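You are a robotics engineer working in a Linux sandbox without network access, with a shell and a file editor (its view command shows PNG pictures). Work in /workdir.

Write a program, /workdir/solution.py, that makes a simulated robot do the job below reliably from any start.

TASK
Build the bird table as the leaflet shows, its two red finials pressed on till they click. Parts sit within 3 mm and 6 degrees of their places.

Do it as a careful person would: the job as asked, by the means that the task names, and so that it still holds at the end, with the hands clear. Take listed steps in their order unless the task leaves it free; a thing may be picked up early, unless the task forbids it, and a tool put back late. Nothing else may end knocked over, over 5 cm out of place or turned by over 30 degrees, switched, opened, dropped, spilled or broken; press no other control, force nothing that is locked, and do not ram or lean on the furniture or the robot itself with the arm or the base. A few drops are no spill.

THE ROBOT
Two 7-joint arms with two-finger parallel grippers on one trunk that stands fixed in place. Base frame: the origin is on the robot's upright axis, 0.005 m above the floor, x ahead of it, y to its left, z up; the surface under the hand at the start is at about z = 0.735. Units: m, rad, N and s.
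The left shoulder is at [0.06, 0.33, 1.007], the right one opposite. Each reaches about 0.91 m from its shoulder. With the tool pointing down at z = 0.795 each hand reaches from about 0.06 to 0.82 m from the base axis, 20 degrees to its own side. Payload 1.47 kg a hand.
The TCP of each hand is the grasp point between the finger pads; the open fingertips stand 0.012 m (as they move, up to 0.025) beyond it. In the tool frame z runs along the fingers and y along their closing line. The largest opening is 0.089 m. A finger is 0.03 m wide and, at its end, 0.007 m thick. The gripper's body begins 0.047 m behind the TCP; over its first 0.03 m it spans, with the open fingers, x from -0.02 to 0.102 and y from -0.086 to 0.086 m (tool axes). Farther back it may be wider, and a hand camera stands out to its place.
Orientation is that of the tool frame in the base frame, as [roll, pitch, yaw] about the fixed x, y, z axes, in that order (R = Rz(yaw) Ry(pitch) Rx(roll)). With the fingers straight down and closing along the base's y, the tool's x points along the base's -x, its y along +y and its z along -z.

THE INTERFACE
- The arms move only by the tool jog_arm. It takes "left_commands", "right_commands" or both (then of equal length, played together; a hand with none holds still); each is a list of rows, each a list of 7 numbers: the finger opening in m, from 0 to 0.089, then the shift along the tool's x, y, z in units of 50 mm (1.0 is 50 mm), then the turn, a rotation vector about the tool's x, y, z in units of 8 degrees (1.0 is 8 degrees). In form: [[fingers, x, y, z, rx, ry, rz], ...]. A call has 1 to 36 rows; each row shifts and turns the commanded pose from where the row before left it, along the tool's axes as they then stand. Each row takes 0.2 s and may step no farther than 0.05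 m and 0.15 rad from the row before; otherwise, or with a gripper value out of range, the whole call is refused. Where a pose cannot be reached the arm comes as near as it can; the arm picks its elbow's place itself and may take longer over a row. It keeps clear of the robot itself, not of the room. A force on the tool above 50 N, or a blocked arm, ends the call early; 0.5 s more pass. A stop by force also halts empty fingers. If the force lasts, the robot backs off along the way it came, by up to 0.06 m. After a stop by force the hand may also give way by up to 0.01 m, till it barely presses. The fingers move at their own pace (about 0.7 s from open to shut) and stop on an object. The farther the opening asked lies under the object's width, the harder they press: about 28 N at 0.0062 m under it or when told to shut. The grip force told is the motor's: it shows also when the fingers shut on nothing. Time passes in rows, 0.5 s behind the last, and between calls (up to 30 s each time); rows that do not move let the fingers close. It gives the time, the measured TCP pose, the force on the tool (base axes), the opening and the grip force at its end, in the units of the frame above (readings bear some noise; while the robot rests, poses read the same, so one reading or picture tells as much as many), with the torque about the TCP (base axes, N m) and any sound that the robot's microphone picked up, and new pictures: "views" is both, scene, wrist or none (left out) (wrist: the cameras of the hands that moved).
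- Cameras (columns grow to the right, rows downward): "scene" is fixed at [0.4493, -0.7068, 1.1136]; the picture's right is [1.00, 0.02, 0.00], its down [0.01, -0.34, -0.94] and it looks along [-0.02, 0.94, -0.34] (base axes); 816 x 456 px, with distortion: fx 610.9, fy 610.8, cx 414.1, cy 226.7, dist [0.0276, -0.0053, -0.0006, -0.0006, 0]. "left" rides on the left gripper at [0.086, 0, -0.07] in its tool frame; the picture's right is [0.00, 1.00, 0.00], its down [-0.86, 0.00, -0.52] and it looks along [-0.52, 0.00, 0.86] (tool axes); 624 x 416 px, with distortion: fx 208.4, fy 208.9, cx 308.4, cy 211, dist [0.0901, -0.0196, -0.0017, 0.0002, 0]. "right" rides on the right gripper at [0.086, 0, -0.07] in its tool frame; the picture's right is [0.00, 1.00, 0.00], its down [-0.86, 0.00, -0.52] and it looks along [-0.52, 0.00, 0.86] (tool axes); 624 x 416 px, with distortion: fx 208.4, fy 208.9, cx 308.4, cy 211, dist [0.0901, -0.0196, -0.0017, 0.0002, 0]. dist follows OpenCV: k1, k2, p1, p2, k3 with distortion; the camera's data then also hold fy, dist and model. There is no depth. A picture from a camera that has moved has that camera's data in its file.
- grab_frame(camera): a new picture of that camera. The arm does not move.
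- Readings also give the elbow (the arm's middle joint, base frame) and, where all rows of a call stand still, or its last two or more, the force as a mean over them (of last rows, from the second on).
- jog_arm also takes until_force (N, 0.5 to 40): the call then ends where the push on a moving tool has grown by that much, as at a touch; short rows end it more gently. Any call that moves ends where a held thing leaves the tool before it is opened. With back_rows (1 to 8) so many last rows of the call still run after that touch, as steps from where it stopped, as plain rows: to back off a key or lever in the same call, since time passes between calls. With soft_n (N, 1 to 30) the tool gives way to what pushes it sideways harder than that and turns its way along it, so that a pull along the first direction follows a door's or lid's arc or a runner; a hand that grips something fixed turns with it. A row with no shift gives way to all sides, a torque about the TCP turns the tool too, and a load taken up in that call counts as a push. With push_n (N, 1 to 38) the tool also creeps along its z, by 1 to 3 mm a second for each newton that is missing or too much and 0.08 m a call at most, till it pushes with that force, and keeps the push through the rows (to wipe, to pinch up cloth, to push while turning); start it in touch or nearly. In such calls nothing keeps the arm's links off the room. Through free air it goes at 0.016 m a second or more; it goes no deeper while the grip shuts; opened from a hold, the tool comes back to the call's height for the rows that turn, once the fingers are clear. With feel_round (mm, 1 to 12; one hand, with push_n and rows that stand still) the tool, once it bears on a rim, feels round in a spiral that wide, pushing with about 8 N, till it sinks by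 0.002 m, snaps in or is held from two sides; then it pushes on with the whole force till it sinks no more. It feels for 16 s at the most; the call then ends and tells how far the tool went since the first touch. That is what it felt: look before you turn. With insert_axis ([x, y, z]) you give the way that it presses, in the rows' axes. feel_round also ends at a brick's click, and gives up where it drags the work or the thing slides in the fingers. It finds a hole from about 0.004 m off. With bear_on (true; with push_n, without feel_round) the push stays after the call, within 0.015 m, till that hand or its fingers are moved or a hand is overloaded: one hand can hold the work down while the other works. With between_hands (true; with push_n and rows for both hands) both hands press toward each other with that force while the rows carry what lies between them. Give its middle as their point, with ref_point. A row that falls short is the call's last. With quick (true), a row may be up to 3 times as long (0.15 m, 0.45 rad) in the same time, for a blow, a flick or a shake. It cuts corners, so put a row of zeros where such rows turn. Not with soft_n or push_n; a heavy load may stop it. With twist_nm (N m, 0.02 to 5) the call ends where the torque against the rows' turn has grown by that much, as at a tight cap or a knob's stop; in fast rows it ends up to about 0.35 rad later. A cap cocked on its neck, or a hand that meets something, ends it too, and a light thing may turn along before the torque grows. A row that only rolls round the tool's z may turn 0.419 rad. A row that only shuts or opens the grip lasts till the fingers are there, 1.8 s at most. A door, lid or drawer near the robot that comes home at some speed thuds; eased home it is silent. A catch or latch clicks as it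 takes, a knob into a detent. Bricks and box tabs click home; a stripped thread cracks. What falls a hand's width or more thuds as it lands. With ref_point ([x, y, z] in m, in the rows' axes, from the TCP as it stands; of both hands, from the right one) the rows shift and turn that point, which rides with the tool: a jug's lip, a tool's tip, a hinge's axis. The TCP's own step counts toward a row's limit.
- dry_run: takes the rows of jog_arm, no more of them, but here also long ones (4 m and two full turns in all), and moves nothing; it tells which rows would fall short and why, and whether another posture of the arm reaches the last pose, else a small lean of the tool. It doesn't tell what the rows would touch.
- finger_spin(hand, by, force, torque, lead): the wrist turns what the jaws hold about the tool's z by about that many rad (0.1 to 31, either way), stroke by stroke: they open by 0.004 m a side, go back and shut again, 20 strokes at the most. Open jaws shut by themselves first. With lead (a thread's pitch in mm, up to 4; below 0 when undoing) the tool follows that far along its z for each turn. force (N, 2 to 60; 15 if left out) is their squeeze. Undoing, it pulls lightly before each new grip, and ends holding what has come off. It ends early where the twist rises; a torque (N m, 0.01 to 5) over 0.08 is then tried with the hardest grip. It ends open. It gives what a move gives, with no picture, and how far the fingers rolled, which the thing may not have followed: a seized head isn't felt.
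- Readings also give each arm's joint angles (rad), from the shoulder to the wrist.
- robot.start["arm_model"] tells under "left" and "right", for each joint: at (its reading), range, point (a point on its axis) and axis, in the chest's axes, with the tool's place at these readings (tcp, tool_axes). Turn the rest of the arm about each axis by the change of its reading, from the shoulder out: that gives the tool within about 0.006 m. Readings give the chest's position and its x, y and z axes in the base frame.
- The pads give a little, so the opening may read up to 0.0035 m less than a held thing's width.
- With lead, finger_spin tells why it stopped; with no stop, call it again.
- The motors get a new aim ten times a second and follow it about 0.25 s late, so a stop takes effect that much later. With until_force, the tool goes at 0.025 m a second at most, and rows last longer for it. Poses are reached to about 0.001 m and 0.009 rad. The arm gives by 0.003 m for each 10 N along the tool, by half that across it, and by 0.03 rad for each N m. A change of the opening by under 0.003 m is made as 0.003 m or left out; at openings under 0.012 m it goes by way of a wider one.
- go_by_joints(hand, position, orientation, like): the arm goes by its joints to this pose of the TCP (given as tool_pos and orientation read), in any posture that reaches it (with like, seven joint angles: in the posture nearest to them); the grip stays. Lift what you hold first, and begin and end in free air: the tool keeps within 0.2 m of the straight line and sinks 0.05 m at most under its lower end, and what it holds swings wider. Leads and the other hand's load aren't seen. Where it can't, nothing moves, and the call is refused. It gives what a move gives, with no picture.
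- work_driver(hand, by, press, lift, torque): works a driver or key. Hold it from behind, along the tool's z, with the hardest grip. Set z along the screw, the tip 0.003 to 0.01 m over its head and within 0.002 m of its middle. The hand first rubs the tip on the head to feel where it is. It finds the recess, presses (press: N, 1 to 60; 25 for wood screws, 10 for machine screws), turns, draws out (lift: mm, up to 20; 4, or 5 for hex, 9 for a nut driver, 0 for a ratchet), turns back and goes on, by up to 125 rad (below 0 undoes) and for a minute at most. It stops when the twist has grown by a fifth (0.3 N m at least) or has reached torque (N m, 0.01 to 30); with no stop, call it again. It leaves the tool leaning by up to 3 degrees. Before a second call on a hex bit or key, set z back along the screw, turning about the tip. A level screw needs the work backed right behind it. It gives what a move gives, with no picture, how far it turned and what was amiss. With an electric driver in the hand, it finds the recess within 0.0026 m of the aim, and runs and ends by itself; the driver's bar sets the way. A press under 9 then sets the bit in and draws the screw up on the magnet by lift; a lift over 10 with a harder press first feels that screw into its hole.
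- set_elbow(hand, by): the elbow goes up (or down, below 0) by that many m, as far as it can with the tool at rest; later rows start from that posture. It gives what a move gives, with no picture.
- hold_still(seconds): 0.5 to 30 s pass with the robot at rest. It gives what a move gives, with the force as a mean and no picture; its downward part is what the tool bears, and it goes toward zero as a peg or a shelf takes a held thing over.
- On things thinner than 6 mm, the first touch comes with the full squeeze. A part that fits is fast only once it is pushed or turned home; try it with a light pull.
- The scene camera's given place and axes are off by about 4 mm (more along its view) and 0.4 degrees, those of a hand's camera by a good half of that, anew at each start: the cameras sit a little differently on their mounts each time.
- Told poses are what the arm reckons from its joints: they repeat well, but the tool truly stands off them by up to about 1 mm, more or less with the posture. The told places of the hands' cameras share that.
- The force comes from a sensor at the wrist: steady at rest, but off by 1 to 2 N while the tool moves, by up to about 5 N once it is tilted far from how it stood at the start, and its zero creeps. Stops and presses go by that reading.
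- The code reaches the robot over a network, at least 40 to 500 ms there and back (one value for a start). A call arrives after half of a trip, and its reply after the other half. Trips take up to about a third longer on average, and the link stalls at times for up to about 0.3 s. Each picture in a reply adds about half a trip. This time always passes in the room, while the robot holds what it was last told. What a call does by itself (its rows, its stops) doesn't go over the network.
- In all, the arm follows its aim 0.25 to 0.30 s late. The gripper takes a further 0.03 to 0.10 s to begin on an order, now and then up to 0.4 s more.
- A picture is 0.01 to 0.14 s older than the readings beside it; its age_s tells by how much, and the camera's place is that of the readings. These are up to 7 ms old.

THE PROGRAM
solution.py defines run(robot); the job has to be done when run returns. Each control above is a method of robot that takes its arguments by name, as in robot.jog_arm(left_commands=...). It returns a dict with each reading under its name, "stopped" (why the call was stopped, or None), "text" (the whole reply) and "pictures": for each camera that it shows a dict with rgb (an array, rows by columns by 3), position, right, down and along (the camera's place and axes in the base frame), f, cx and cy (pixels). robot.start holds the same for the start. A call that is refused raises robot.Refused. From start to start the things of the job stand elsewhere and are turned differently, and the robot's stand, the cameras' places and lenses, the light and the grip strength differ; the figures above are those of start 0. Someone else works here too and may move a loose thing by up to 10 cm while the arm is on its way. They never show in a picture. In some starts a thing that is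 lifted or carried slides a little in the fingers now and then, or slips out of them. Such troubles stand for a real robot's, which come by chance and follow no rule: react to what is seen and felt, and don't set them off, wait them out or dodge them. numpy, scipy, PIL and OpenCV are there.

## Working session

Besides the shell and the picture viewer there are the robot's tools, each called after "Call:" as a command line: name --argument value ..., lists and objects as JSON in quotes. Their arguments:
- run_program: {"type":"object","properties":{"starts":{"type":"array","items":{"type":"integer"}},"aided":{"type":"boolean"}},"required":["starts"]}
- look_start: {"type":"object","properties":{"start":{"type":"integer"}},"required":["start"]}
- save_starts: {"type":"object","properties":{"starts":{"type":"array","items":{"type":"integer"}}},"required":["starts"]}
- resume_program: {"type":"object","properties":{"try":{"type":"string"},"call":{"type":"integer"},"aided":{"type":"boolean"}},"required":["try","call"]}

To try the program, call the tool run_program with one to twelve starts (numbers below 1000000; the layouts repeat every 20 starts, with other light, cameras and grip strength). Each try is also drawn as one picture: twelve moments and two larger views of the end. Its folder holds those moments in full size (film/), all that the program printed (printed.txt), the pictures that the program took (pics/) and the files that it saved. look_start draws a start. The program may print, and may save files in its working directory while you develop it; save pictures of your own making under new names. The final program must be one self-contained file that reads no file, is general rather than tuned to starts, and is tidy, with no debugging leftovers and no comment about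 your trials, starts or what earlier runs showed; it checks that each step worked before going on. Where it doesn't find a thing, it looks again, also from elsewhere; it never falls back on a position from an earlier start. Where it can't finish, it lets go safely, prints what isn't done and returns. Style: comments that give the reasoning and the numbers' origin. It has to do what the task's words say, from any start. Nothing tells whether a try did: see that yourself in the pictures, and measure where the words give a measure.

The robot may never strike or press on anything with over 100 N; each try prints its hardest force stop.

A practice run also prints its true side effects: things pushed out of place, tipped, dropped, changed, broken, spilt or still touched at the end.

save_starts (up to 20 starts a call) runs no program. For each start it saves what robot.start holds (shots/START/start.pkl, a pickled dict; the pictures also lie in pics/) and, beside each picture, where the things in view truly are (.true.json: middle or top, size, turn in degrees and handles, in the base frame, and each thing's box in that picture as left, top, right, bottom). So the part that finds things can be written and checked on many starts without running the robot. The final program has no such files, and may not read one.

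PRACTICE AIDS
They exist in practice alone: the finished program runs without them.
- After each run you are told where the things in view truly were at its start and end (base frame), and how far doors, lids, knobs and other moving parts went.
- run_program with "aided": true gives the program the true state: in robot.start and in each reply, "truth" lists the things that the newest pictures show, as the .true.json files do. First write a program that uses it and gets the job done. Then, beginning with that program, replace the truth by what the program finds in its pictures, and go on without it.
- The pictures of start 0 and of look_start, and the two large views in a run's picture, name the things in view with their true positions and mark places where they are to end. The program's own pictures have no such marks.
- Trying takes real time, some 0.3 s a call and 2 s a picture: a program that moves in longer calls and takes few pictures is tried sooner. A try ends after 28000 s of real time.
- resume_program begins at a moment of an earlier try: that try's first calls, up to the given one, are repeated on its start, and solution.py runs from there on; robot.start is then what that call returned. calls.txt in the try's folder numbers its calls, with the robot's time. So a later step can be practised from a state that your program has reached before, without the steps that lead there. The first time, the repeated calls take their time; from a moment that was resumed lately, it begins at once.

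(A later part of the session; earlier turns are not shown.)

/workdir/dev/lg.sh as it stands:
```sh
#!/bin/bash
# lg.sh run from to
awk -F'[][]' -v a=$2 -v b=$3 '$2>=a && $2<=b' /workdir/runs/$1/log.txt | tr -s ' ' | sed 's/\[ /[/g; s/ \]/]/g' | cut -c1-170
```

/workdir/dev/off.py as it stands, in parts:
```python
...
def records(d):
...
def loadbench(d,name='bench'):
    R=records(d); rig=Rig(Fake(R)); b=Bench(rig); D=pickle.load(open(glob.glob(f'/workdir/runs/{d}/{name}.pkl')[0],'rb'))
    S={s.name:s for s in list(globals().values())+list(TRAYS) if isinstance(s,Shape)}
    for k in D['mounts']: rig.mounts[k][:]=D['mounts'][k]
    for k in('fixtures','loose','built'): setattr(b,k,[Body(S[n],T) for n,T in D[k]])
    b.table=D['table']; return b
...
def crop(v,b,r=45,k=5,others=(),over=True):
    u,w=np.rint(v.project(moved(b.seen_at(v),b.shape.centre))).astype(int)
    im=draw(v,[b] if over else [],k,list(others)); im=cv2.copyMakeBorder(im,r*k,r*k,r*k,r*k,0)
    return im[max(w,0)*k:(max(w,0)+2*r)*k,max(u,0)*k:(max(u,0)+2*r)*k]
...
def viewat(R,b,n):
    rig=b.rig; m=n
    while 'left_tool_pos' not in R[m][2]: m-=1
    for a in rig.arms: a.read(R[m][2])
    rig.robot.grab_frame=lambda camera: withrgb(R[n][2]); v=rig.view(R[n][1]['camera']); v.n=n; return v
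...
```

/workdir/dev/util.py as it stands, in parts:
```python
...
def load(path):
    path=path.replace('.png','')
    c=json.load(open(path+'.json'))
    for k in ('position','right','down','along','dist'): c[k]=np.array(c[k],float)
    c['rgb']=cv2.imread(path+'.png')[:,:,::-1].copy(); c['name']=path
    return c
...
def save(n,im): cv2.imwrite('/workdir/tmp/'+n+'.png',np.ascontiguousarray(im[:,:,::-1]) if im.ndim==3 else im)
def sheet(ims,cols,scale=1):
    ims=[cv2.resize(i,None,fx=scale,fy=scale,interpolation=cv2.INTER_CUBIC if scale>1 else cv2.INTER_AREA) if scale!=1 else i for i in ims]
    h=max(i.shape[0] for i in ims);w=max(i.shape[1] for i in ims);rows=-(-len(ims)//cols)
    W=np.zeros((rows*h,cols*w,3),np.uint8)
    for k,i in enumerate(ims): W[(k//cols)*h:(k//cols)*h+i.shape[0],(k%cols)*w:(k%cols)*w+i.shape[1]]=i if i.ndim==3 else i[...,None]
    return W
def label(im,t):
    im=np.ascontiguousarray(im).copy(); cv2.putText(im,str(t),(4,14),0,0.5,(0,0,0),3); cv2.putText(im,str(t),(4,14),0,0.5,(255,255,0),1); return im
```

Call:
run_program --starts '[124,125,126,127,128,129,130,131,136,137,138,157]'

```text
start 124: the program ran to its end; ended at 1266 s after 705 calls; force stops 0; side effects: none; picture: runs/032_start124/film.png
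truly, at the start (base frame, m): bird table floor middle [0.639, 0.059, 0.754], turned 143.0 degrees; long rim slat middle [0.424, -0.128, 0.771], turned -104.0 degrees; short rim slat middle [0.391, -0.261, 0.771], turned -104.0 degrees; long rim slat middle [0.466, -0.138, 0.771], turned -104.0 degrees; short rim slat middle [0.483, -0.26, 0.771], turned -38.0 degrees; blue seed dish middle [0.49, -0.326, 0.769], turned -104.0 degrees; apple peg middle [0.556, -0.358, 0.792], turned -104.0 degrees; turned post middle [0.557, 0.275, 0.822], turned -102.0 degrees; turned post middle [0.626, 0.261, 0.822], turned -102.0 degrees; turned post middle [0.694, 0.247, 0.822], turned -102.0 degrees; turned post middle [0.763, 0.233, 0.822], turned -102.0 degrees; wall plate beam middle [0.598, -0.203, 0.764], turned -104.0 degrees; bird table gable middle [0.509, -0.128, 0.777], turned 160.0 degrees; green roof panel middle [0.597, 0.431, 0.766], turned -102.0 degrees; wall plate beam middle [0.647, -0.215, 0.764], turned -104.0 degrees; bird table gable middle [0.556, -0.17, 0.777], turned -14.0 degrees
truly, at the end (base frame, m): bird table floor middle [0.64, 0.059, 0.754], turned 143.0 degrees; long rim slat middle [0.678, 0.11, 0.77], turned -37.0 degrees; short rim slat middle [0.568, 0.112, 0.77], turned 53.0 degrees; long rim slat middle [0.601, 0.007, 0.77], turned -37.0 degrees; short rim slat middle [0.711, 0.005, 0.77], turned -126.0 degrees; blue seed dish middle [0.664, 0.041, 0.77], turned -126.0 degrees; apple peg middle [0.609, 0.081, 0.785], turned 62.0 degrees; turned post middle [0.671, -0.033, 0.814], turned 111.0 degrees; turned post middle [0.737, 0.055, 0.814], turned 47.0 degrees; turned post middle [0.608, 0.151, 0.814], turned 141.0 degrees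; turned post middle [0.543, 0.062, 0.814], turned -29.0 degrees; wall plate beam middle [0.673, 0.103, 0.861], turned -37.0 degrees; bird table gable middle [0.575, 0.107, 0.89], turned -37.0 degrees; green roof panel middle [0.672, 0.103, 0.898], turned 143.0 degrees; wall plate beam middle [0.607, 0.014, 0.861], turned -37.0 degrees; bird table gable middle [0.704, 0.011, 0.89], turned -37.0 degrees
Looking again: the finial has been moved.
The bird table is built, and both finials have clicked.

start 125: the program ran to its end; ended at 968 s after 587 calls; force stops 0; side effects: none; picture: runs/032_start125/film.png
truly, at the start (base frame, m): bird table floor middle [0.624, 0.32, 0.754], turned -9.0 degrees; long rim slat middle [0.459, 0.064, 0.771], turned -81.0 degrees; short rim slat middle [0.481, -0.071, 0.771], turned -81.0 degrees; long rim slat middle [0.501, 0.071, 0.771], turned -81.0 degrees; short rim slat middle [0.524, -0.064, 0.771], turned -81.0 degrees; blue seed dish middle [0.597, -0.074, 0.769], turned -139.0 degrees; apple peg middle [0.671, -0.095, 0.793], turned -81.0 degrees; turned post middle [0.438, 0.487, 0.822], turned -74.0 degrees; turned post middle [0.506, 0.507, 0.822], turned -74.0 degrees; turned post middle [0.573, 0.527, 0.822], turned -74.0 degrees; turned post middle [0.64, 0.547, 0.822], turned -74.0 degrees; wall plate beam middle [0.649, 0.063, 0.764], turned -81.0 degrees; bird table gable middle [0.547, 0.069, 0.778], turned 9.0 degrees; green roof panel middle [0.401, 0.643, 0.766], turned -74.0 degrees; wall plate beam middle [0.698, 0.072, 0.764], turned -81.0 degrees; bird table gable middle [0.578, 0.123, 0.778], turned 2.0 degrees
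truly, at the end (base frame, m): bird table floor middle [0.625, 0.318, 0.754], turned -8.0 degrees; long rim slat middle [0.616, 0.255, 0.77], turned -9.0 degrees; short rim slat middle [0.537, 0.331, 0.77], turned 82.0 degrees; long rim slat middle [0.634, 0.381, 0.77], turned -8.0 degrees; short rim slat middle [0.713, 0.305, 0.77], turned -98.0 degrees; blue seed dish middle [0.595, 0.323, 0.77], turned -22.0 degrees; apple peg middle [0.662, 0.313, 0.786], turned -150.0 degrees; turned post middle [0.712, 0.361, 0.814], turned -82.0 degrees; turned post middle [0.554, 0.384, 0.814], turned 35.0 degrees; turned post middle [0.696, 0.252, 0.814], turned -83.0 degrees; turned post middle [0.538, 0.275, 0.814], turned -104.0 degrees; wall plate beam middle [0.633, 0.373, 0.861], turned -8.0 degrees; bird table gable middle [0.546, 0.329, 0.89], turned 172.0 degrees; green roof panel middle [0.618, 0.263, 0.898], turned -8.0 degrees; wall plate beam middle [0.617, 0.263, 0.861], turned -8.0 degrees; bird table gable middle [0.704, 0.306, 0.89], turned -8.0 degrees
The bird table is built, and both finials have clicked.

start 126: the program ran to its end; ended at 1597 s after 750 calls; force stops 0; side effects: none; picture: runs/032_start126/film.png
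truly, at the start (base frame, m): bird table floor middle [0.555, 0.181, 0.755], turned 21.0 degrees; long rim slat middle [0.342, -0.052, 0.772], turned -86.0 degrees; short rim slat middle [0.461, -0.154, 0.772], turned 23.0 degrees; long rim slat middle [0.385, -0.049, 0.772], turned -86.0 degrees; short rim slat middle [0.394, -0.185, 0.772], turned -86.0 degrees; blue seed dish middle [0.465, -0.22, 0.77], turned -86.0 degrees; apple peg middle [0.538, -0.23, 0.793], turned -86.0 degrees; turned post middle [0.334, 0.383, 0.823], turned -92.0 degrees; turned post middle [0.404, 0.381, 0.823], turned -92.0 degrees; turned post middle [0.474, 0.379, 0.823], turned -92.0 degrees; turned post middle [0.544, 0.377, 0.823], turned -92.0 degrees; wall plate beam middle [0.53, -0.07, 0.765], turned -86.0 degrees; bird table gable middle [0.43, -0.056, 0.778], turned 4.0 degrees; green roof panel middle [0.347, 0.543, 0.767], turned -92.0 degrees; wall plate beam middle [0.58, -0.067, 0.765], turned -86.0 degrees; bird table gable middle [0.48, -0.052, 0.778], turned 4.0 degrees
truly, at the end (base frame, m): bird table floor middle [0.557, 0.18, 0.755], turned 21.0 degrees; long rim slat middle [0.58, 0.121, 0.771], turned 21.0 degrees; short rim slat middle [0.64, 0.212, 0.771], turned 111.0 degrees; long rim slat middle [0.534, 0.24, 0.771], turned 21.0 degrees; short rim slat middle [0.474, 0.148, 0.771], turned 111.0 degrees; blue seed dish middle [0.529, 0.169, 0.771], turned 78.0 degrees; apple peg middle [0.592, 0.194, 0.786], turned 0.0 degrees; turned post middle [0.463, 0.202, 0.815], turned 10.0 degrees; turned post middle [0.612, 0.26, 0.815], turned -63.0 degrees; turned post middle [0.502, 0.1, 0.814], turned -170.0 degrees; turned post middle [0.652, 0.157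, 0.815], turned 47.0 degrees; wall plate beam middle [0.538, 0.231, 0.861], turned 21.0 degrees; bird table gable middle [0.483, 0.151, 0.891], turned -159.0 degrees; green roof panel middle [0.485, 0.298, 0.762], turned -160.0 degrees; wall plate beam middle [0.577, 0.129, 0.861], turned 21.0 degrees; bird table gable middle [0.632, 0.208, 0.891], turned 21.0 degrees
Looking again: the roof panel slipped out of the fingers.
Looking again: the fingers met something by the roof panel.
Looking again: the fingers met something by the roof panel.
Looking again: the fingers met something by the roof panel.
Looking again: the fingers met something by the roof panel.
Looking again: the fingers met something by the roof panel.
Looking again: the fingers met something by the roof panel.
Looking again: the fingers met something by the roof panel.
Looking again: the fingers met something by the roof panel.
Looking again: the fingers met something by the roof panel.
Looking again: the fingers met something by the roof panel.
Looking again: the fingers met something by the roof panel.
Looking again: the fingers met something by the roof panel.
Looking again: the fingers met something by the roof panel.
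Looking again: the fingers met something by the roof panel.
Stopped, as the roof panel could not be brought into its place. Not done: 1 x roof panel, 1 x ridge cap, 2 x finial

start 127: the program ran to its end; ended at 1059 s after 626 calls; force stops 0; side effects: none; picture: runs/032_start127/film.png
truly, at the start (base frame, m): bird table floor middle [0.537, 0.089, 0.749], turned -165.0 degrees; long rim slat middle [0.382, -0.192, 0.766], turned -82.0 degrees; short rim slat middle [0.402, -0.328, 0.766], turned -82.0 degrees; long rim slat middle [0.425, -0.186, 0.766], turned -82.0 degrees; short rim slat middle [0.468, -0.329, 0.766], turned 98.0 degrees; blue seed dish middle [0.53, -0.373, 0.765], turned -55.0 degrees; apple peg middle [0.591, -0.356, 0.788], turned -82.0 degrees; turned post middle [0.384, 0.215, 0.817], turned -72.0 degrees; turned post middle [0.45, 0.237, 0.817], turned -72.0 degrees; turned post middle [0.517, 0.259, 0.817], turned -72.0 degrees; turned post middle [0.583, 0.281, 0.817], turned -72.0 degrees; wall plate beam middle [0.572, -0.197, 0.759], turned -82.0 degrees; bird table gable middle [0.471, -0.189, 0.773], turned 8.0 degrees; green roof panel middle [0.338, 0.402, 0.761], turned -68.0 degrees; wall plate beam middle [0.621, -0.19, 0.759], turned -82.0 degrees; bird table gable middle [0.52, -0.182, 0.773], turned 8.0 degrees
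truly, at the end (base frame, m): bird table floor middle [0.537, 0.089, 0.749], turned -165.0 degrees; long rim slat middle [0.554, 0.027, 0.765], turned 15.0 degrees; long rim slat middle [0.521, 0.151, 0.765], turned -165.0 degrees; short rim slat middle [0.451, 0.066, 0.765], turned -75.0 degrees; blue seed dish middle [0.566, 0.097, 0.766], turned 176.0 degrees; apple peg middle [0.501, 0.08, 0.781], turned 158.0 degrees; turned post middle [0.446, 0.122, 0.809], turned 137.0 degrees; turned post middle [0.475, 0.015, 0.809], turned 114.0 degrees; wall plate beam middle [0.524, 0.143, 0.856], turned 15.0 degrees; bird table gable middle [0.615, 0.11, 0.886], turned 15.0 degrees; green roof panel middle [0.523, 0.142, 0.894], turned -165.0 degrees; wall plate beam middle [0.552, 0.036, 0.856], turned 15.0 degrees; bird table gable middle [0.461, 0.069, 0.886], turned -165.0 degrees; green roof panel middle [0.552, 0.037, 0.894], turned 15.0 degrees; white ridge capping middle [0.538, 0.089, 0.922], turned 15.0 degrees; red finial middle [0.596, 0.105, 0.944], turned 146.0 degrees
The bird table is built, and both finials have clicked.

start 128: the program ran to its end; ended at 1385 s after 748 calls; force stops 0; side effects: none; picture: runs/032_start128/film.png
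truly, at the start (base frame, m): bird table floor middle [0.655, 0.054, 0.742], turned 19.0 degrees; long rim slat middle [0.373, -0.114, 0.759], turned -104.0 degrees; short rim slat middle [0.341, -0.247, 0.759], turned -104.0 degrees; long rim slat middle [0.415, -0.124, 0.759], turned -104.0 degrees; short rim slat middle [0.383, -0.257, 0.759], turned -104.0 degrees; blue seed dish middle [0.44, -0.312, 0.757], turned -104.0 degrees; apple peg middle [0.506, -0.343, 0.78], turned -104.0 degrees; turned post middle [0.527, 0.268, 0.81], turned -100.0 degrees; turned post middle [0.596, 0.255, 0.81], turned -100.0 degrees; turned post middle [0.664, 0.242, 0.81], turned -100.0 degrees; turned post middle [0.733, 0.23, 0.81], turned -100.0 degrees; wall plate beam middle [0.547, -0.188, 0.752], turned -104.0 degrees; bird table gable middle [0.454, -0.163, 0.765], turned -23.0 degrees; green roof panel middle [0.564, 0.424, 0.754], turned -100.0 degrees; wall plate beam middle [0.596, -0.2, 0.752], turned -104.0 degrees; bird table gable middle [0.505, -0.155, 0.765], turned -14.0 degrees
truly, at the end (base frame, m): bird table floor middle [0.655, 0.052, 0.742], turned 19.0 degrees; long rim slat middle [0.676, -0.009, 0.758], turned 19.0 degrees; short rim slat middle [0.571, 0.023, 0.758], turned -71.0 degrees; long rim slat middle [0.635, 0.112, 0.758], turned -161.0 degrees; short rim slat middle [0.74, 0.081, 0.758], turned -71.0 degrees; blue seed dish middle [0.627, 0.042, 0.758], turned 134.0 degrees; apple peg middle [0.691, 0.064, 0.773], turned 155.0 degrees; turned post middle [0.713, 0.13, 0.802], turned -78.0 degrees; turned post middle [0.597, -0.026, 0.802], turned -68.0 degrees; turned post middle [0.749, 0.025, 0.802], turned -30.0 degrees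; turned post middle [0.562, 0.078, 0.802], turned -83.0 degrees; bird table gable middle [0.58, 0.026, 0.878], turned -161.0 degrees; green roof panel middle [0.674, 0.0, 0.886], turned 19.0 degrees; wall plate beam middle [0.637, 0.104, 0.848], turned 19.0 degrees; bird table gable middle [0.731, 0.077, 0.878], turned 19.0 degrees; green roof panel middle [0.638, 0.104, 0.886], turned -161.0 degrees
Looking again: the gable has slid in the fingers.
Looking again: the ridge beam slipped out of the fingers.
The bird table is built, and both finials have clicked.

start 129: the program ran to its end; ended at 1007 s after 610 calls; force stops 0; side effects: none; picture: runs/032_start129/film.png
truly, at the start (base frame, m): bird table floor middle [0.616, 0.059, 0.75], turned 30.0 degrees; long rim slat middle [0.424, -0.169, 0.767], turned -90.0 degrees; short rim slat middle [0.425, -0.306, 0.767], turned -90.0 degrees; long rim slat middle [0.467, -0.169, 0.767], turned -90.0 degrees; short rim slat middle [0.468, -0.306, 0.767], turned -90.0 degrees; blue seed dish middle [0.523, -0.349, 0.765], turned -2.0 degrees; apple peg middle [0.608, -0.36, 0.789], turned -90.0 degrees; turned post middle [0.456, 0.222, 0.818], turned -86.0 degrees; turned post middle [0.526, 0.227, 0.818], turned -86.0 degrees; turned post middle [0.596, 0.232, 0.818], turned -86.0 degrees; turned post middle [0.666, 0.236, 0.818], turned -86.0 degrees; wall plate beam middle [0.611, -0.2, 0.76], turned -90.0 degrees; bird table gable middle [0.512, -0.179, 0.774], turned 0.0 degrees; green roof panel middle [0.453, 0.383, 0.762], turned -86.0 degrees; wall plate beam middle [0.661, -0.2, 0.76], turned -90.0 degrees; bird table gable middle [0.555, -0.206, 0.774], turned 10.0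 degrees
truly, at the end (base frame, m): bird table floor middle [0.616, 0.059, 0.75], turned 31.0 degrees; long rim slat middle [0.649, 0.004, 0.766], turned 31.0 degrees; short rim slat middle [0.693, 0.105, 0.766], turned -59.0 degrees; long rim slat middle [0.583, 0.114, 0.766], turned -149.0 degrees; short rim slat middle [0.54, 0.013, 0.766], turned 121.0 degrees; blue seed dish middle [0.591, 0.044, 0.766], turned -68.0 degrees; apple peg middle [0.649, 0.079, 0.782], turned -150.0 degrees; turned post middle [0.713, 0.053, 0.81], turned -164.0 degrees; turned post middle [0.576, -0.03, 0.81], turned -143.0 degrees; turned post middle [0.657, 0.147, 0.81], turned -155.0 degrees; turned post middle [0.519, 0.065, 0.81], turned -135.0 degrees; wall plate beam middle [0.645, 0.012, 0.857], turned 31.0 degrees; bird table gable middle [0.548, 0.017, 0.887], turned 31.0 degrees; green roof panel middle [0.645, 0.012, 0.894], turned 31.0 degrees; wall plate beam middle [0.588, 0.106, 0.857], turned 31.0 degrees; bird table gable middle [0.685, 0.1, 0.887], turned 31.0 degrees
The bird table is built, and both finials have clicked.

start 130: the program ran to its end; ended at 1344 s after 705 calls; force stops 0; side effects: none; picture: runs/032_start130/film.png
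truly, at the start (base frame, m): bird table floor middle [0.657, 0.235, 0.74], turned -172.0 degrees; long rim slat middle [0.449, -0.03, 0.757], turned -83.0 degrees; short rim slat middle [0.465, -0.166, 0.757], turned -83.0 degrees; long rim slat middle [0.491, -0.025, 0.757], turned -83.0 degrees; short rim slat middle [0.508, -0.161, 0.757], turned -83.0 degrees; blue seed dish middle [0.591, -0.213, 0.756], turned -62.0 degrees; apple peg middle [0.653, -0.199, 0.779], turned -83.0 degrees; turned post middle [0.447, 0.36, 0.808], turned -84.0 degrees; turned post middle [0.517, 0.368, 0.808], turned -84.0 degrees; turned post middle [0.587, 0.375, 0.808], turned -84.0 degrees; turned post middle [0.656, 0.382, 0.808], turned -84.0 degrees; wall plate beam middle [0.638, -0.04, 0.75], turned -83.0 degrees; bird table gable middle [0.537, -0.03, 0.764], turned 7.0 degrees; green roof panel middle [0.439, 0.52, 0.752], turned -84.0 degrees; wall plate beam middle [0.688, -0.034, 0.75], turned -83.0 degrees; bird table gable middle [0.587, -0.024, 0.764], turned 7.0 degrees
truly, at the end (base frame, m): bird table floor middle [0.657, 0.234, 0.74], turned -172.0 degrees; long rim slat middle [0.648, 0.297, 0.756], turned 8.0 degrees; short rim slat middle [0.745, 0.247, 0.756], turned 98.0 degrees; long rim slat middle [0.666, 0.171, 0.756], turned 8.0 degrees; short rim slat middle [0.569, 0.221, 0.756], turned 98.0 degrees; blue seed dish middle [0.687, 0.238, 0.757], turned -31.0 degrees; apple peg middle [0.619, 0.228, 0.772], turned -166.0 degrees; turned post middle [0.57, 0.277, 0.8], turned -85.0 degrees; turned post middle [0.728, 0.3, 0.8], turned -151.0 degrees; turned post middle [0.586, 0.168, 0.8], turned -158.0 degrees; turned post middle [0.744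, 0.191, 0.8], turned 178.0 degrees; wall plate beam middle [0.665, 0.18, 0.847], turned -172.0 degrees; bird table gable middle [0.578, 0.223, 0.877], turned -172.0 degrees; green roof panel middle [0.666, 0.18, 0.885], turned 8.0 degrees; wall plate beam middle [0.649, 0.289, 0.847], turned -172.0 degrees; bird table gable middle [0.736, 0.245, 0.877], turned -172.0 degrees
Looking again: the seed dish has been moved.
The bird table is built, and both finials have clicked.

start 131: the program ran to its end; ended at 1366 s after 721 calls; force stops 0; side effects: none; picture: runs/032_start131/film.png
truly, at the start (base frame, m): bird table floor middle [0.599, 0.115, 0.758], turned 85.0 degrees; long rim slat middle [0.423, -0.127, 0.775], turned -86.0 degrees; short rim slat middle [0.433, -0.263, 0.775], turned -86.0 degrees; long rim slat middle [0.466, -0.123, 0.775], turned -86.0 degrees; short rim slat middle [0.476, -0.26, 0.775], turned -86.0 degrees; blue seed dish middle [0.547, -0.295, 0.774], turned -86.0 degrees; apple peg middle [0.62, -0.304, 0.797], turned -86.0 degrees; turned post middle [0.413, 0.281, 0.826], turned -83.0 degrees; turned post middle [0.483, 0.289, 0.826], turned -83.0 degrees; turned post middle [0.552, 0.298, 0.826], turned -83.0 degrees; turned post middle [0.622, 0.307, 0.826], turned -83.0 degrees; wall plate beam middle [0.612, -0.145, 0.768], turned -86.0 degrees; bird table gable middle [0.512, -0.13, 0.782], turned 4.0 degrees; green roof panel middle [0.401, 0.44, 0.77], turned -83.0 degrees; wall plate beam middle [0.662, -0.141, 0.768], turned -86.0 degrees; bird table gable middle [0.561, -0.126, 0.782], turned 4.0 degrees
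truly, at the end (base frame, m): bird table floor middle [0.599, 0.114, 0.758], turned 85.0 degrees; long rim slat middle [0.535, 0.12, 0.774], turned -95.0 degrees; short rim slat middle [0.591, 0.026, 0.774], turned 175.0 degrees; long rim slat middle [0.663, 0.108, 0.774], turned 85.0 degrees; short rim slat middle [0.606, 0.203, 0.774], turned 175.0 degrees; blue seed dish middle [0.596, 0.085, 0.775], turned -113.0 degrees; apple peg middle [0.602, 0.152, 0.79], turned -118.0 degrees; turned post middle [0.647, 0.03, 0.818], turned -114.0 degrees; turned post middle [0.661, 0.189, 0.818], turned -103.0 degrees; turned post middle [0.537, 0.039, 0.818], turned -29.0 degrees; turned post middle [0.551, 0.199, 0.818], turned -98.0 degrees; wall plate beam middle [0.654, 0.109, 0.865], turned 85.0 degrees; bird table gable middle [0.606, 0.194, 0.895], turned 85.0 degrees; green roof panel middle [0.544, 0.119, 0.903], turned -95.0 degrees; wall plate beam middle [0.544, 0.119, 0.865], turned -95.0 degrees; bird table gable middle [0.592, 0.035, 0.895], turned 85.0 degrees
Looking again: the finial slipped out of the fingers.
Looking again: the finial has been moved.
Looking again: the finial slipped out of the fingers.
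The bird table is built, and both finials have clicked.

start 136: the program ran to its end; ended at 1707 s after 851 calls; force stops 0; side effects: none; picture: runs/032_start136/film.png
truly, at the start (base frame, m): bird table floor middle [0.513, 0.201, 0.741], turned 37.0 degrees; long rim slat middle [0.337, -0.035, 0.758], turned -93.0 degrees; short rim slat middle [0.331, -0.172, 0.758], turned -93.0 degrees; long rim slat middle [0.38, -0.037, 0.758], turned -93.0 degrees; short rim slat middle [0.374, -0.174, 0.758], turned -93.0 degrees; blue seed dish middle [0.44, -0.217, 0.757], turned -93.0 degrees; apple peg middle [0.512, -0.235, 0.78], turned -93.0 degrees; turned post middle [0.384, 0.396, 0.809], turned -89.0 degrees; turned post middle [0.454, 0.397, 0.809], turned -89.0 degrees; turned post middle [0.524, 0.399, 0.809], turned -89.0 degrees; turned post middle [0.594, 0.4, 0.809], turned -89.0 degrees; wall plate beam middle [0.523, -0.075, 0.751], turned -93.0 degrees; bird table gable middle [0.425, -0.049, 0.765], turned -3.0 degrees; green roof panel middle [0.389, 0.556, 0.753], turned -89.0 degrees; wall plate beam middle [0.573, -0.077, 0.751], turned -93.0 degrees; bird table gable middle [0.475, -0.051, 0.765], turned -3.0 degrees
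truly, at the end (base frame, m): bird table floor middle [0.513, 0.2, 0.741], turned 37.0 degrees; long rim slat middle [0.475, 0.25, 0.757], turned 37.0 degrees; short rim slat middle [0.584, 0.253, 0.757], turned -53.0 degrees; long rim slat middle [0.553, 0.149, 0.757], turned 37.0 degrees; short rim slat middle [0.443, 0.145, 0.757], turned -53.0 degrees; blue seed dish middle [0.49, 0.181, 0.758], turned 148.0 degrees; apple peg middle [0.544, 0.223, 0.773], turned -50.0 degrees; turned post middle [0.417, 0.195, 0.801], turned 84.0 degrees; turned post middle [0.484, 0.107, 0.801], turned 121.0 degrees; turned post middle [0.611, 0.204, 0.801], turned -130.0 degrees; turned post middle [0.544, 0.292, 0.801], turned 125.0 degrees; wall plate beam middle [0.548, 0.156, 0.848], turned 38.0 degrees; bird table gable middle [0.577, 0.248, 0.878], turned 38.0 degrees; green roof panel middle [0.548, 0.156, 0.886], turned 38.0 degrees; wall plate beam middle [0.481, 0.243, 0.848], turned -143.0 degrees; bird table gable middle [0.451, 0.151, 0.878], turned 38.0 degrees
Looking again: the long slat slipped out of the fingers.
Looking again: the wall plate slipped out of the fingers.
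Looking again: the wall plate slipped out of the fingers.
Looking again: the wall plate has been moved.
Looking again: the finial slipped out of the fingers.
Looking again: the finial slipped out of the fingers.
The bird table is built, and both finials have clicked.

start 137: the program ran to its end; ended at 1566 s after 853 calls; force stops 0; side effects: none; picture: runs/032_start137/film.png
truly, at the start (base frame, m): bird table floor middle [0.621, 0.077, 0.744], turned 166.0 degrees; long rim slat middle [0.473, -0.116, 0.761], turned -94.0 degrees; short rim slat middle [0.464, -0.253, 0.761], turned -94.0 degrees; long rim slat middle [0.516, -0.119, 0.761], turned -94.0 degrees; short rim slat middle [0.578, -0.239, 0.761], turned -169.0 degrees; blue seed dish middle [0.572, -0.3, 0.759], turned -94.0 degrees; apple peg middle [0.643, -0.319, 0.783], turned -94.0 degrees; turned post middle [0.499, 0.251, 0.812], turned -89.0 degrees; turned post middle [0.569, 0.252, 0.812], turned -89.0 degrees; turned post middle [0.639, 0.254, 0.812], turned -89.0 degrees; turned post middle [0.709, 0.256, 0.812], turned -89.0 degrees; wall plate beam middle [0.657, -0.16, 0.754], turned -94.0 degrees; bird table gable middle [0.56, -0.132, 0.768], turned -4.0 degrees; green roof panel middle [0.503, 0.411, 0.756], turned -89.0 degrees; wall plate beam middle [0.707, -0.163, 0.754], turned -94.0 degrees; bird table gable middle [0.61, -0.135, 0.768], turned -4.0 degrees
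truly, at the end (base frame, m): bird table floor middle [0.622, 0.077, 0.744], turned 166.0 degrees; long rim slat middle [0.638, 0.139, 0.76], turned -14.0 degrees; long rim slat middle [0.606, 0.015, 0.76], turned -14.0 degrees; blue seed dish middle [0.656, 0.068, 0.765], turned 165.0 degrees; apple peg middle [0.585, 0.086, 0.776], turned 125.0 degrees; turned post middle [0.686, 0.003, 0.804], turned 68.0 degrees; bird table gable middle [0.7, 0.057, 0.88], turned -14.0 degrees; green roof panel middle [0.637, 0.13, 0.888], turned 166.0 degrees; wall plate beam middle [0.609, 0.023, 0.851], turned -14.0 degrees; bird table gable middle [0.545, 0.097, 0.88], turned 165.0 degrees; green roof panel middle [0.609, 0.024, 0.888], turned -14.0 degrees; white ridge capping middle [0.624, 0.077, 0.917], turned 166.0 degrees; red finial middle [0.565, 0.092, 0.939], turned 72.0 degrees; red finial middle [0.681, 0.062, 0.939], turned -76.0 degrees
Looking again: the fingers missed the wall plate.
Looking again: the finial slipped out of the fingers.
Looking again: the finial slipped out of the fingers.
The bird table is built, and both finials have clicked.

start 138: the program ran to its end; ended at 1083 s after 659 calls; force stops 0; side effects: none; picture: runs/032_start138/film.png
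truly, at the start (base frame, m): bird table floor middle [0.516, 0.15, 0.753], turned 147.0 degrees; long rim slat middle [0.321, -0.099, 0.77], turned -89.0 degrees; short rim slat middle [0.324, -0.236, 0.77], turned -89.0 degrees; long rim slat middle [0.364, -0.098, 0.77], turned -89.0 degrees; short rim slat middle [0.367, -0.235, 0.77], turned -89.0 degrees; blue seed dish middle [0.436, -0.274, 0.769], turned -89.0 degrees; apple peg middle [0.509, -0.287, 0.792], turned -89.0 degrees; turned post middle [0.384, 0.357, 0.821], turned -95.0 degrees; turned post middle [0.454, 0.351, 0.821], turned -95.0 degrees; turned post middle [0.523, 0.345, 0.821], turned -95.0 degrees; turned post middle [0.593, 0.339, 0.821], turned -95.0 degrees; wall plate beam middle [0.509, -0.127, 0.763], turned -89.0 degrees; bird table gable middle [0.41, -0.107, 0.777], turned 1.0 degrees; green roof panel middle [0.406, 0.516, 0.765], turned -95.0 degrees; wall plate beam middle [0.559, -0.126, 0.763], turned -89.0 degrees; bird table gable middle [0.463, -0.071, 0.777], turned -179.0 degrees
truly, at the end (base frame, m): bird table floor middle [0.517, 0.148, 0.753], turned 147.0 degrees; long rim slat middle [0.483, 0.094, 0.769], turned -33.0 degrees; short rim slat middle [0.442, 0.196, 0.769], turned 57.0 degrees; long rim slat middle [0.551, 0.202, 0.769], turned -33.0 degrees; short rim slat middle [0.592, 0.101, 0.769], turned -123.0 degrees; blue seed dish middle [0.543, 0.133, 0.77], turned -169.0 degrees; apple peg middle [0.485, 0.169, 0.785], turned -140.0 degrees; turned post middle [0.42, 0.145, 0.813], turned -170.0 degrees; turned post middle [0.614, 0.152, 0.813], turned -136.0 degrees; turned post middle [0.479, 0.238, 0.813], turned -81.0 degrees; wall plate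 beam middle [0.547, 0.195, 0.86], turned -32.0 degrees; bird table gable middle [0.45, 0.191, 0.89], turned 148.0 degrees; green roof panel middle [0.488, 0.102, 0.898], turned -32.0 degrees; wall plate beam middle [0.488, 0.102, 0.86], turned -33.0 degrees; bird table gable middle [0.585, 0.105, 0.89], turned 148.0 degrees; green roof panel middle [0.547, 0.194, 0.898], turned 148.0 degrees
Looking again: the roof panel has been moved.
The bird table is built, and both finials have clicked.

start 157: the program ran to its end; ended at 1428 s after 771 calls; force stops 0; side effects: none; picture: runs/032_start157/film.png
truly, at the start (base frame, m): bird table floor middle [0.621, 0.077, 0.744], turned 166.0 degrees; long rim slat middle [0.473, -0.116, 0.761], turned -94.0 degrees; short rim slat middle [0.464, -0.253, 0.761], turned -94.0 degrees; long rim slat middle [0.516, -0.119, 0.761], turned -94.0 degrees; short rim slat middle [0.578, -0.239, 0.761], turned -169.0 degrees; blue seed dish middle [0.572, -0.3, 0.759], turned -94.0 degrees; apple peg middle [0.643, -0.319, 0.783], turned -94.0 degrees; turned post middle [0.499, 0.251, 0.812], turned -89.0 degrees; turned post middle [0.569, 0.252, 0.812], turned -89.0 degrees; turned post middle [0.639, 0.254, 0.812], turned -89.0 degrees; turned post middle [0.709, 0.256, 0.812], turned -89.0 degrees; wall plate beam middle [0.657, -0.16, 0.754], turned -94.0 degrees; bird table gable middle [0.56, -0.132, 0.768], turned -4.0 degrees; green roof panel middle [0.503, 0.411, 0.756], turned -89.0 degrees; wall plate beam middle [0.707, -0.163, 0.754], turned -94.0 degrees; bird table gable middle [0.61, -0.135, 0.768], turned -4.0 degrees
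truly, at the end (base frame, m): bird table floor middle [0.621, 0.077, 0.744], turned 166.0 degrees; long rim slat middle [0.606, 0.015, 0.76], turned -14.0 degrees; short rim slat middle [0.708, 0.056, 0.76], turned -104.0 degrees; long rim slat middle [0.637, 0.139, 0.76], turned -14.0 degrees; short rim slat middle [0.535, 0.099, 0.76], turned -104.0 degrees; blue seed dish middle [0.65, 0.069, 0.76], turned 162.0 degrees; turned post middle [0.686, 0.005, 0.804], turned -82.0 degrees; turned post middle [0.712, 0.111, 0.804], turned -126.0 degrees; turned post middle [0.53, 0.043, 0.804], turned -164.0 degrees; turned post middle [0.557, 0.15, 0.804], turned 106.0 degrees; wall plate beam middle [0.635, 0.131, 0.851], turned 166.0 degrees; bird table gable middle [0.699, 0.058, 0.88], turned -14.0 degrees; green roof panel middle [0.635, 0.13, 0.888], turned 166.0 degrees; wall plate beam middle [0.608, 0.024, 0.851], turned -14.0 degrees; bird table gable middle [0.544, 0.096, 0.88], turned 166.0 degrees; green roof panel middle [0.609, 0.024, 0.888], turned -14.0 degrees
Looking again: the ridge beam slipped out of the fingers.
The bird table is built, and both finials have clicked.
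```

```bash
cd /workdir/dev; ls ../runs/032_start137 | grep -v "bench\|regroup"; ls ../runs/032_start137/film; ./lg.sh 032_start137 150 215; grep "built" ../runs/032_start137/log.txt | cut -c1-200 | sed -n 6,22p
```

```text
calls.txt
film
film.png
log.txt
notes.pkl
pics
printed.txt
rec.pkl
solution.py
00_0s.png
01_39s.png
02_115s.png
03_178s.png
04_249s.png
05_342s.png
06_534s.png
07_744s.png
08_917s.png
09_1075s.png
10_1361s.png
11_1566s.png
[154] confirm 0.84 [-0.14 -0.15 -0.] rival 0.19 106
[157] confirm 0.81 [-0.04 -0.1 0.28] rival 0.18 80
[158] gripped -0.4 [0.21 -0.09 0.03 0.05 0.02 0.] [0.2 0.2 0.2]
[160] in hand 0.69 [0.04 -0.11 -0. 0.01 0.31 -0.] loose 0.71 [-0.46 -0.12 0.57 0.02 1.55 0.] 
[164] in hand 0.65 [-0.35 0.91 -0. 0.11 0.2 0.] loose 0.7 [-1.12 0.93 0.21 0.06 1.41 0.01] 
[164] floor [-1.33 1.05 -0.14 0.01 0.01 0.13] 0.68 2.3
[166] in hand 0.6 [-0.12 -0.18 -0. -0.01 0.23 0.] loose 0.6 [-1.07 -0.17 0.79 -0.05 1.64 0.] 
[166] floor [0.02 -0.13 -0.18 0. 0.01 -0.01] 0.68 2.3
[166] mates 1 [-0.08 0.01 0.12 0.03 0.01 0.04]
[168] down 3.0 [0.23 -0.2 11.] [0.3 0.4 0.1]
[170] down 3.0 [0.09 -0.44 11.] [0.1 0.2 0.1]
[172] down 3.0 [-0.33 0.11 -0.41] [0.3 0.3 0.5]
[172] TAPS apple peg 3 -0.4
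[178] floor [-0.02 -0.94 -0.44 0.02 0.02 -0.1] 0.59 6.3
[178] built [[0.6, 0.7, 0.7, 0.5, 0.5], [1.2, 1.1, 1.5, 1.2, 1.4]]
[178] SITS apple peg [0.67 0.19 0.35 0.29 0.6 0.57 0.57] 1.9 0.7 [0.02 -0.47 -0.37]
[178] PLAN seed dish True 1.0 ('right', [14, 15], [3.0, 0.0, 33.0])
[181] confirm 0.62 [0.8 -1.43 -0.02] rival 0.76 3
[184] confirm 0.55 [0.64 -0.64 -0.67] rival 0.63 3
[185] gripped -0.6 [-0.4 0.91 0.33 -0.2 0.08 -0.02] [0.2 0.5 0.4]
[187] in hand 0.46 [-0.54 0.26 0. 0.12 0.19 -0.01] loose 0.66 [-2.48 0.49 3.89 0.02 -2.08 -0.01] SLID
[191] in hand 0.34 [-0.12 -0.01 0. -0.04 0.09 0.] loose 0.61 [-2.73 -0.08 2.94 -0.05 3.23 0.01] SLID
[191] floor [0.45 0.23 -0.02 0.01 0.01 -0.11] 0.7 2.9
[193] in hand 0.53 [-0.25 -0. -0. 0. -0.23 0.] loose 0.59 [0.73 -0.74 1.12 -0.18 -3.94 0.09] 
[193] floor [-0.3 0.09 0.11 0.02 0.02 0.21] 0.71 2.4
[193] mates 1 [0.18 -0.04 0.05 0.03 0.04 -0.11]
[195] down 3.0 [-0.38 -0.44 -1.19] [0.2 0.6 0.7]
[195] TAPS seed dish 1 -1.2
[201] floor [0.02 -0.24 -0.24 -0. 0.02 0.01] 0.64 8.5
[201] built [[0.6, 0.8, 0.7, 0.5, 0.6, 0.7], [1.1, 1.7, 1.5, 1.2, 1.1, 1.9]]
[201] SITS seed dish [0.34 0.23 0.28 0.24 0.35 0.34] 1.6 3.5 [-0.46 -0.36 -0.62]
[201] PLAN post True 0.9 ('left', [0, 0], [-0.0, 0.0, 93.0])
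[207] confirm 0.53 [0.82 -0.2 0.] rival 0.54 0
[210] confirm 0.6 [-0.1 0.1 0.29] rival 0.64 0
[211] gripped -0.1 [0.03 -0.22 -0.48 0.02 0.04 -0.37] [0.2 0. -0.4]
[213] in hand 0.57 [-0.02 0.05 -0. 0.3 0.32 0.] loose 0.57 [-0.37 0.05 0.27 0.3 0.62 0.] 
[201]   built [[0.6, 0.8, 0.7, 0.5, 0.6, 0.7], [1.1, 1.7, 1.5, 1.2, 1.1, 1.9]]
[227]   built [[0.5, 0.5, 0.6, 0.6, 0.5, 0.4, 0.3], [1.0, 1.4, 1.2, 1.3, 1.4, 1.1, 1.5]]
[252]   built [[0.4, 0.5, 0.7, 0.4, 0.6, 0.5, 0.3, 0.5], [0.7, 1.4, 0.5, 0.7, 1.3, 1.7, 1.6, 1.6]]
[277]   built [[0.4, 0.4, 0.6, 0.5, 0.6, 0.3, 0.3, 0.4, 0.5], [1.0, 1.5, 1.5, 1.1, 1.4, 1.8, 1.5, 0.7, 1.7]]
[302]   built [[0.4, 0.5, 0.7, 0.6, 0.6, 0.5, 0.2, 0.6, 0.4, 0.6], [0.8, 1.1, 1.4, 0.8, 1.1, 1.4, 1.4, 1.3, 0.9, 1.9]]
[333]   built [[0.4, 0.4, 0.7, 0.4, 0.7, 0.3, 0.3, 0.1, 0.4, 0.3, 0.5], [0.7, 1.4, 1.2, 1.2, 1.4, 2.0, 1.6, 1.8, 1.9, 2.0, 1.9]]
[378]   built [[0.3, 0.5, 0.3, 0.4, 0.4, 0.4, 0.4, 0.5, 0.4, 0.5, 0.3, 0.7], [0.6, 1.3, 1.0, 1.4, 1.4, 1.9, 1.6, 1.3, 1.9, 1.3, 1.9, 1.7]]
[405]   built [[0.3, 0.2, 0.6, 0.5, 0.6, 0.5, 0.4, 0.1, 0.2, 0.6, 0.3, 0.6, 0.6], [0.5, 1.2, 1.0, 1.0, 0.7, 1.9, 1.6, 1.1, 1.1, 0.6, 0.8, 1.3, 1.6]]
[431]   built [[0.5, 0.4, 0.4, 0.7, 0.8, 0.3, 0.2, 0.6, 0.4, 0.2, 0.2, 0.5, 0.5, 0.5], [0.6, 1.2, 1.2, 0.7, 0.7, 2.0, 1.3, 0.6, 0.8, 1.2, 1.3, 1.3, 1.3, 2.0]]
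[459]   built [[0.3, 0.5, 0.5, 0.3, 0.5, 0.4, 0.4, 0.1, 0.4, 0.2, 0.2, 0.6, 0.5, 0.5, 0.5], [0.4, 0.4, 0.8, 0.8, 0.9, 2.0, 1.5, 0.5, 0.5, 0.4, 0.3, 0.9, 0.9, 2.0, 1.5]]
[491]   built [[0.3, 0.4, 0.3, 0.7, 0.2, 0.3, 0.4, 0.3, 0.0, 0.5, 0.1, 0.7, 0.5, 0.6, 0.5], [0.5, 0.8, 1.2, 1.0, 1.0, 2.0, 1.4, 0.3, 0.4, 0.6, 0.6, 1.0, 0.9, 2.0, 1.7]]
[573]   built [[0.3, 0.4, 0.4, 0.7, 0.2, 0.3, 0.4, 0.2, 0.1, 0.5, 0.1, 0.7, 0.5, 0.6, 0.4], [0.5, 0.9, 1.2, 1.0, 1.0, 2.0, 1.0, 0.4, 0.5, 0.6, 0.7, 1.0, 1.0, 2.0, 1.7]]
[596]   built [[0.1, 0.0, 0.0, 0.0, 0.8, 0.0, 0.1, 0.0, 0.1, 0.0, 0.1, 0.0, 0.7, 0.3, 0.3, 0.5], [0.5, 0.9, 0.7, 0.7, 0.3, 1.8, 1.1, 0.4, 0.3, 0.4, 0.2, 0.9, 0.6, 1.5, 1.5, 1.7]]
[619]   built [[0.1, 0.0, 0.0, 0.0, 0.0, 0.1, 0.1, 0.0, 0.0, 0.0, 0.0, 0.0, 0.0, 0.1, 0.2, 0.5, 0.7], [0.4, 0.7, 0.5, 0.0, 0.7, 1.2, 0.9, 0.2, 0.6, 0.1, 0.6, 0.0, 0.9, 0.9, 1.0, 1.7, 1.4]]
[659]   built [[0.0, 0.0, 0.0, 0.0, 0.0, 0.0, 0.0, 0.0, 0.0, 0.0, 0.0, 0.0, 0.0, 0.4, 0.4, 0.2, 0.5, 0.5], [0.0, 0.0, 0.0, 0.0, 0.0, 0.0, 0.0, 0.0, 0.0, 0.0, 0.0, 0.0, 0.0, 0.4, 0.3, 1.6, 1.8, 1.8]]
[835]   built [[0.4, 0.0, 0.7, 0.0, 0.0, 0.0, 0.0, 0.0, 0.0, 0.2, 0.5, 0.0, 0.0, 0.4, 0.5, 0.2, 0.7, 0.6, 0.6, 0.7], [0.2, 0.0, 0.7, 0.0, 0.0, 0.0, 0.0, 0.0, 0.0, 0.3, 0.1, 0.0, 0.0, 0.3, 0.4, 0.3, 1.
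```

View /workdir/runs/032_start137/film.png

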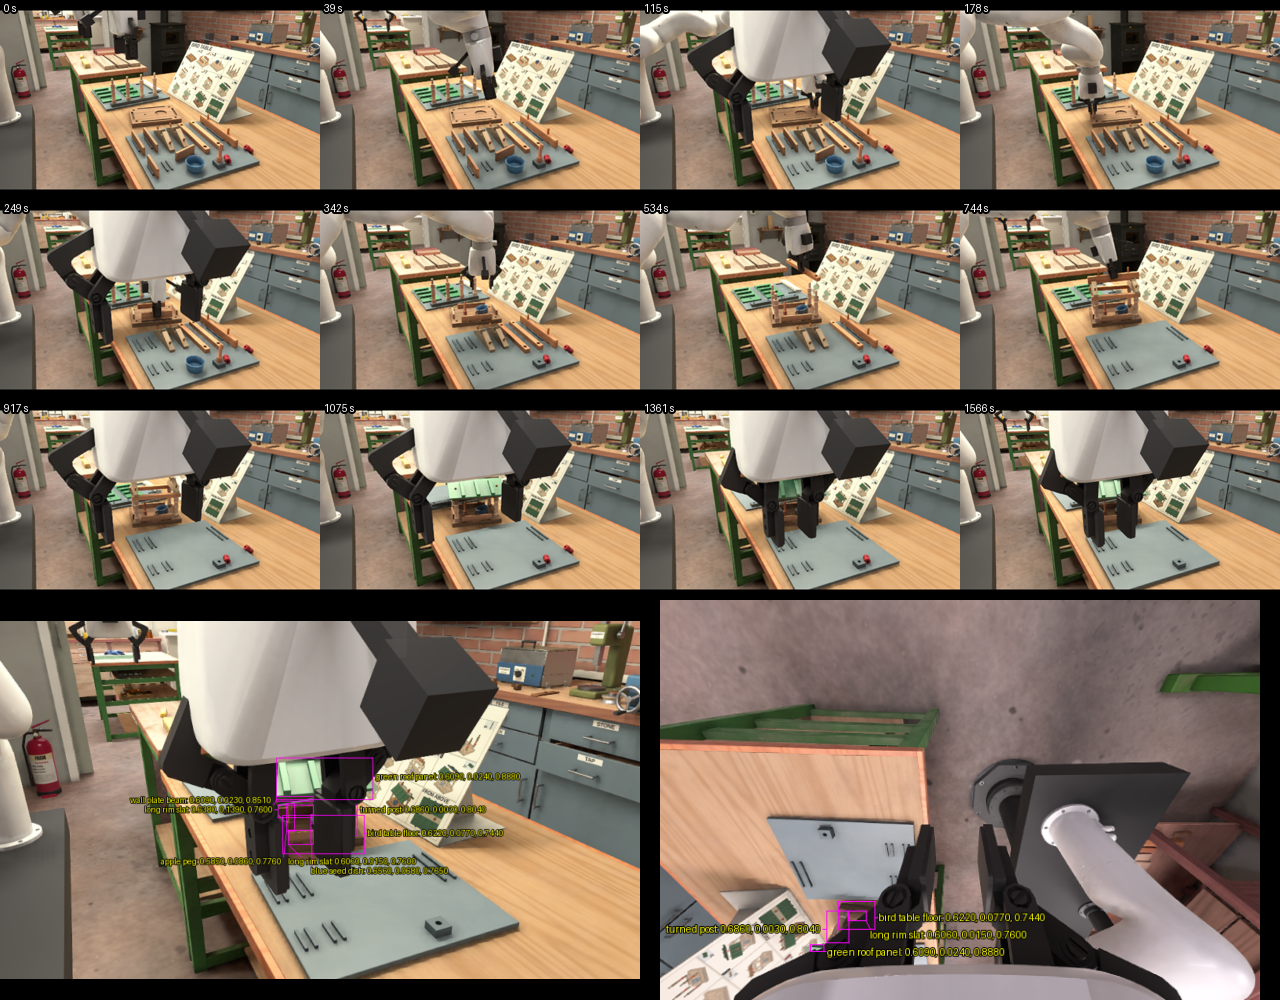

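```bash
cd /workdir/dev; cat > t37.py <<'EOF'
import os; os.environ['OPENBLAS_NUM_THREADS']='1'
from off import *
d='032_start137'; R=records(d); b=loadbench(d,'bench6')
ns=[i for i in range(181,228) if R[i][0]=='grab_frame']; print(ns)
N={}
with open(f'/workdir/runs/{d}/notes.pkl','rb') as f:
    while True:
        try: n,k=pickle.load(f); N[n]=k
        except EOFError: break
ims=[]; dish=b.built[-1]
for n in (184,187,191,193):
    v=viewat(R,b,n); im=cv2.resize(v.rgb[130:330,210:410],(400,400),interpolation=cv2.INTER_CUBIC); ims.append(label(im,str(n)))
for n in [i for i in ns if 195<i<=201]+ns[-2:]:
    v=viewat(R,b,n); ims.append(label(cv2.resize(crop(v,dish,66,3,b.bodies),(400,400)),str(n)))
save('a',sheet(ims,4))
EOF
python t37.py; grep -h "SITS seed dish" ../runs/03[12]*/log.txt ../runs/01[89]*/log.txt | tr -s ' ' | awk '{print}' | sed 's/.*dish//' | sort | awk 'NR<=22 || NR%6==0'
```

```text
[181, 184, 187, 191, 193, 198, 201, 207, 210, 213, 217, 219, 224, 227]
 [ 0.01 -0.06 -0.07 -0.07 -0.06 -0.04] 0.7 0.5 [0.36 0.03 0.32]
 [ 0.02 -0.06 -0.06 -0.04 -0.07 -0.06] 1.3 0.2 [ 0.08 0.14 -0.02]
 [ 0.02 -0.06 -0.07 -0.06 -0.06 -0.06] 0.8 1.0 [ 0.56 -0.71 0.06]
 [ 0.07 -0.01 -0.02 -0.01 -0.01 -0.02] 0.6 2.2 [ 0.25 1.4 -1.48]
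 [0.34 0.23 0.28 0.24 0.35 0.34] 1.6 3.5 [-0.46 -0.36 -0.62]
 [0.51 0.23 0.29 0.29 0.3 0.3 ] 1.8 3.7 [-2.88 1.05 1.52]
 [0.62 0.5 0.33 0.62 0.52 0.45] 1.9 6.5 [1.38 0.21 4.05]
 [0.66 0.58 0.44 0.39 0.45 0.41] 1.6 0.7 [ 0.06 -0.27 0.52]
 [0.73 0.66 0.53 0.43 0.55 0.56] 1.6 0.9 [0.24 0.24 0.75]
 [0.75 0.66 0.47 0.51 0.51 0.56] 1.6 0.9 [-0.57 -0.28 0.35]
 [0.75 0.7 0.58 0.63 0.58 0.53] 1.7 1.2 [-0.55 -0.18 0.9 ]
 [0.76 0.66 0.54 0.57 0.55 0.39] 1.6 0.6 [0.31 0.28 0.17]
 [0.76 0.68 0.42 0.61 0.57 0.5 ] 1.6 0.8 [-0.44 0.38 0.3 ]
 [0.76 0.68 0.55 0.59 0.64 0.53] 1.7 1.3 [-0.14 0.83 0.44]
 [0.76 0.69 0.6 0.47 0.49 0.6 ] 1.6 1.2 [-0.12 0.54 0.9 ]
 [0.77 0.69 0.46 0.56 0.59 0.62] 1.6 0.9 [-0.24 -0.68 0.19]
 [0.77 0.69 0.6 0.45 0.59 0.43] 1.6 1.0 [-0.1 -0.01 0.93]
 [0.77 0.69 0.6 0.51 0.62 0.58] 1.6 1.1 [-0.32 -0.16 0.94]
 [0.77 0.7 0.54 0.47 0.43 0.56] 1.6 0.8 [ 0.23 -0.02 0.6 ]
 [0.78 0.7 0.62 0.41 0.5 0.61] 1.6 1.0 [0.62 0.24 0.48]
 [0.78 0.71 0.54 0.48 0.61 0.54] 1.6 0.9 [-0.15 -0.06 0.63]
 [0.79 0.68 0.55 0.54 0.63 0.53] 1.6 1.2 [-0.43 0.03 1.08]
 [0.79 0.7 0.55 0.43 0.66 0.44] 1.6 1.7 [-0.61 0.64 0.83]
 [0.8 0.72 0.54 0.6 0.44 0.43] 1.6 1.0 [-0.28 -0.05 0.77]
 [0.82 0.74 0.55 0.61 0.68 0.54] 1.6 1.0 [0.14 0.13 0.73]
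 [0.83 0.75 0.61 0.49 0.61 0.46] 1.6 0.9 [0.02 0.04 0.85]
 [0.84 0.77 0.69 0.61 0.72 0.63] 1.7 0.9 [-0.51 -0.23 0.63]
```

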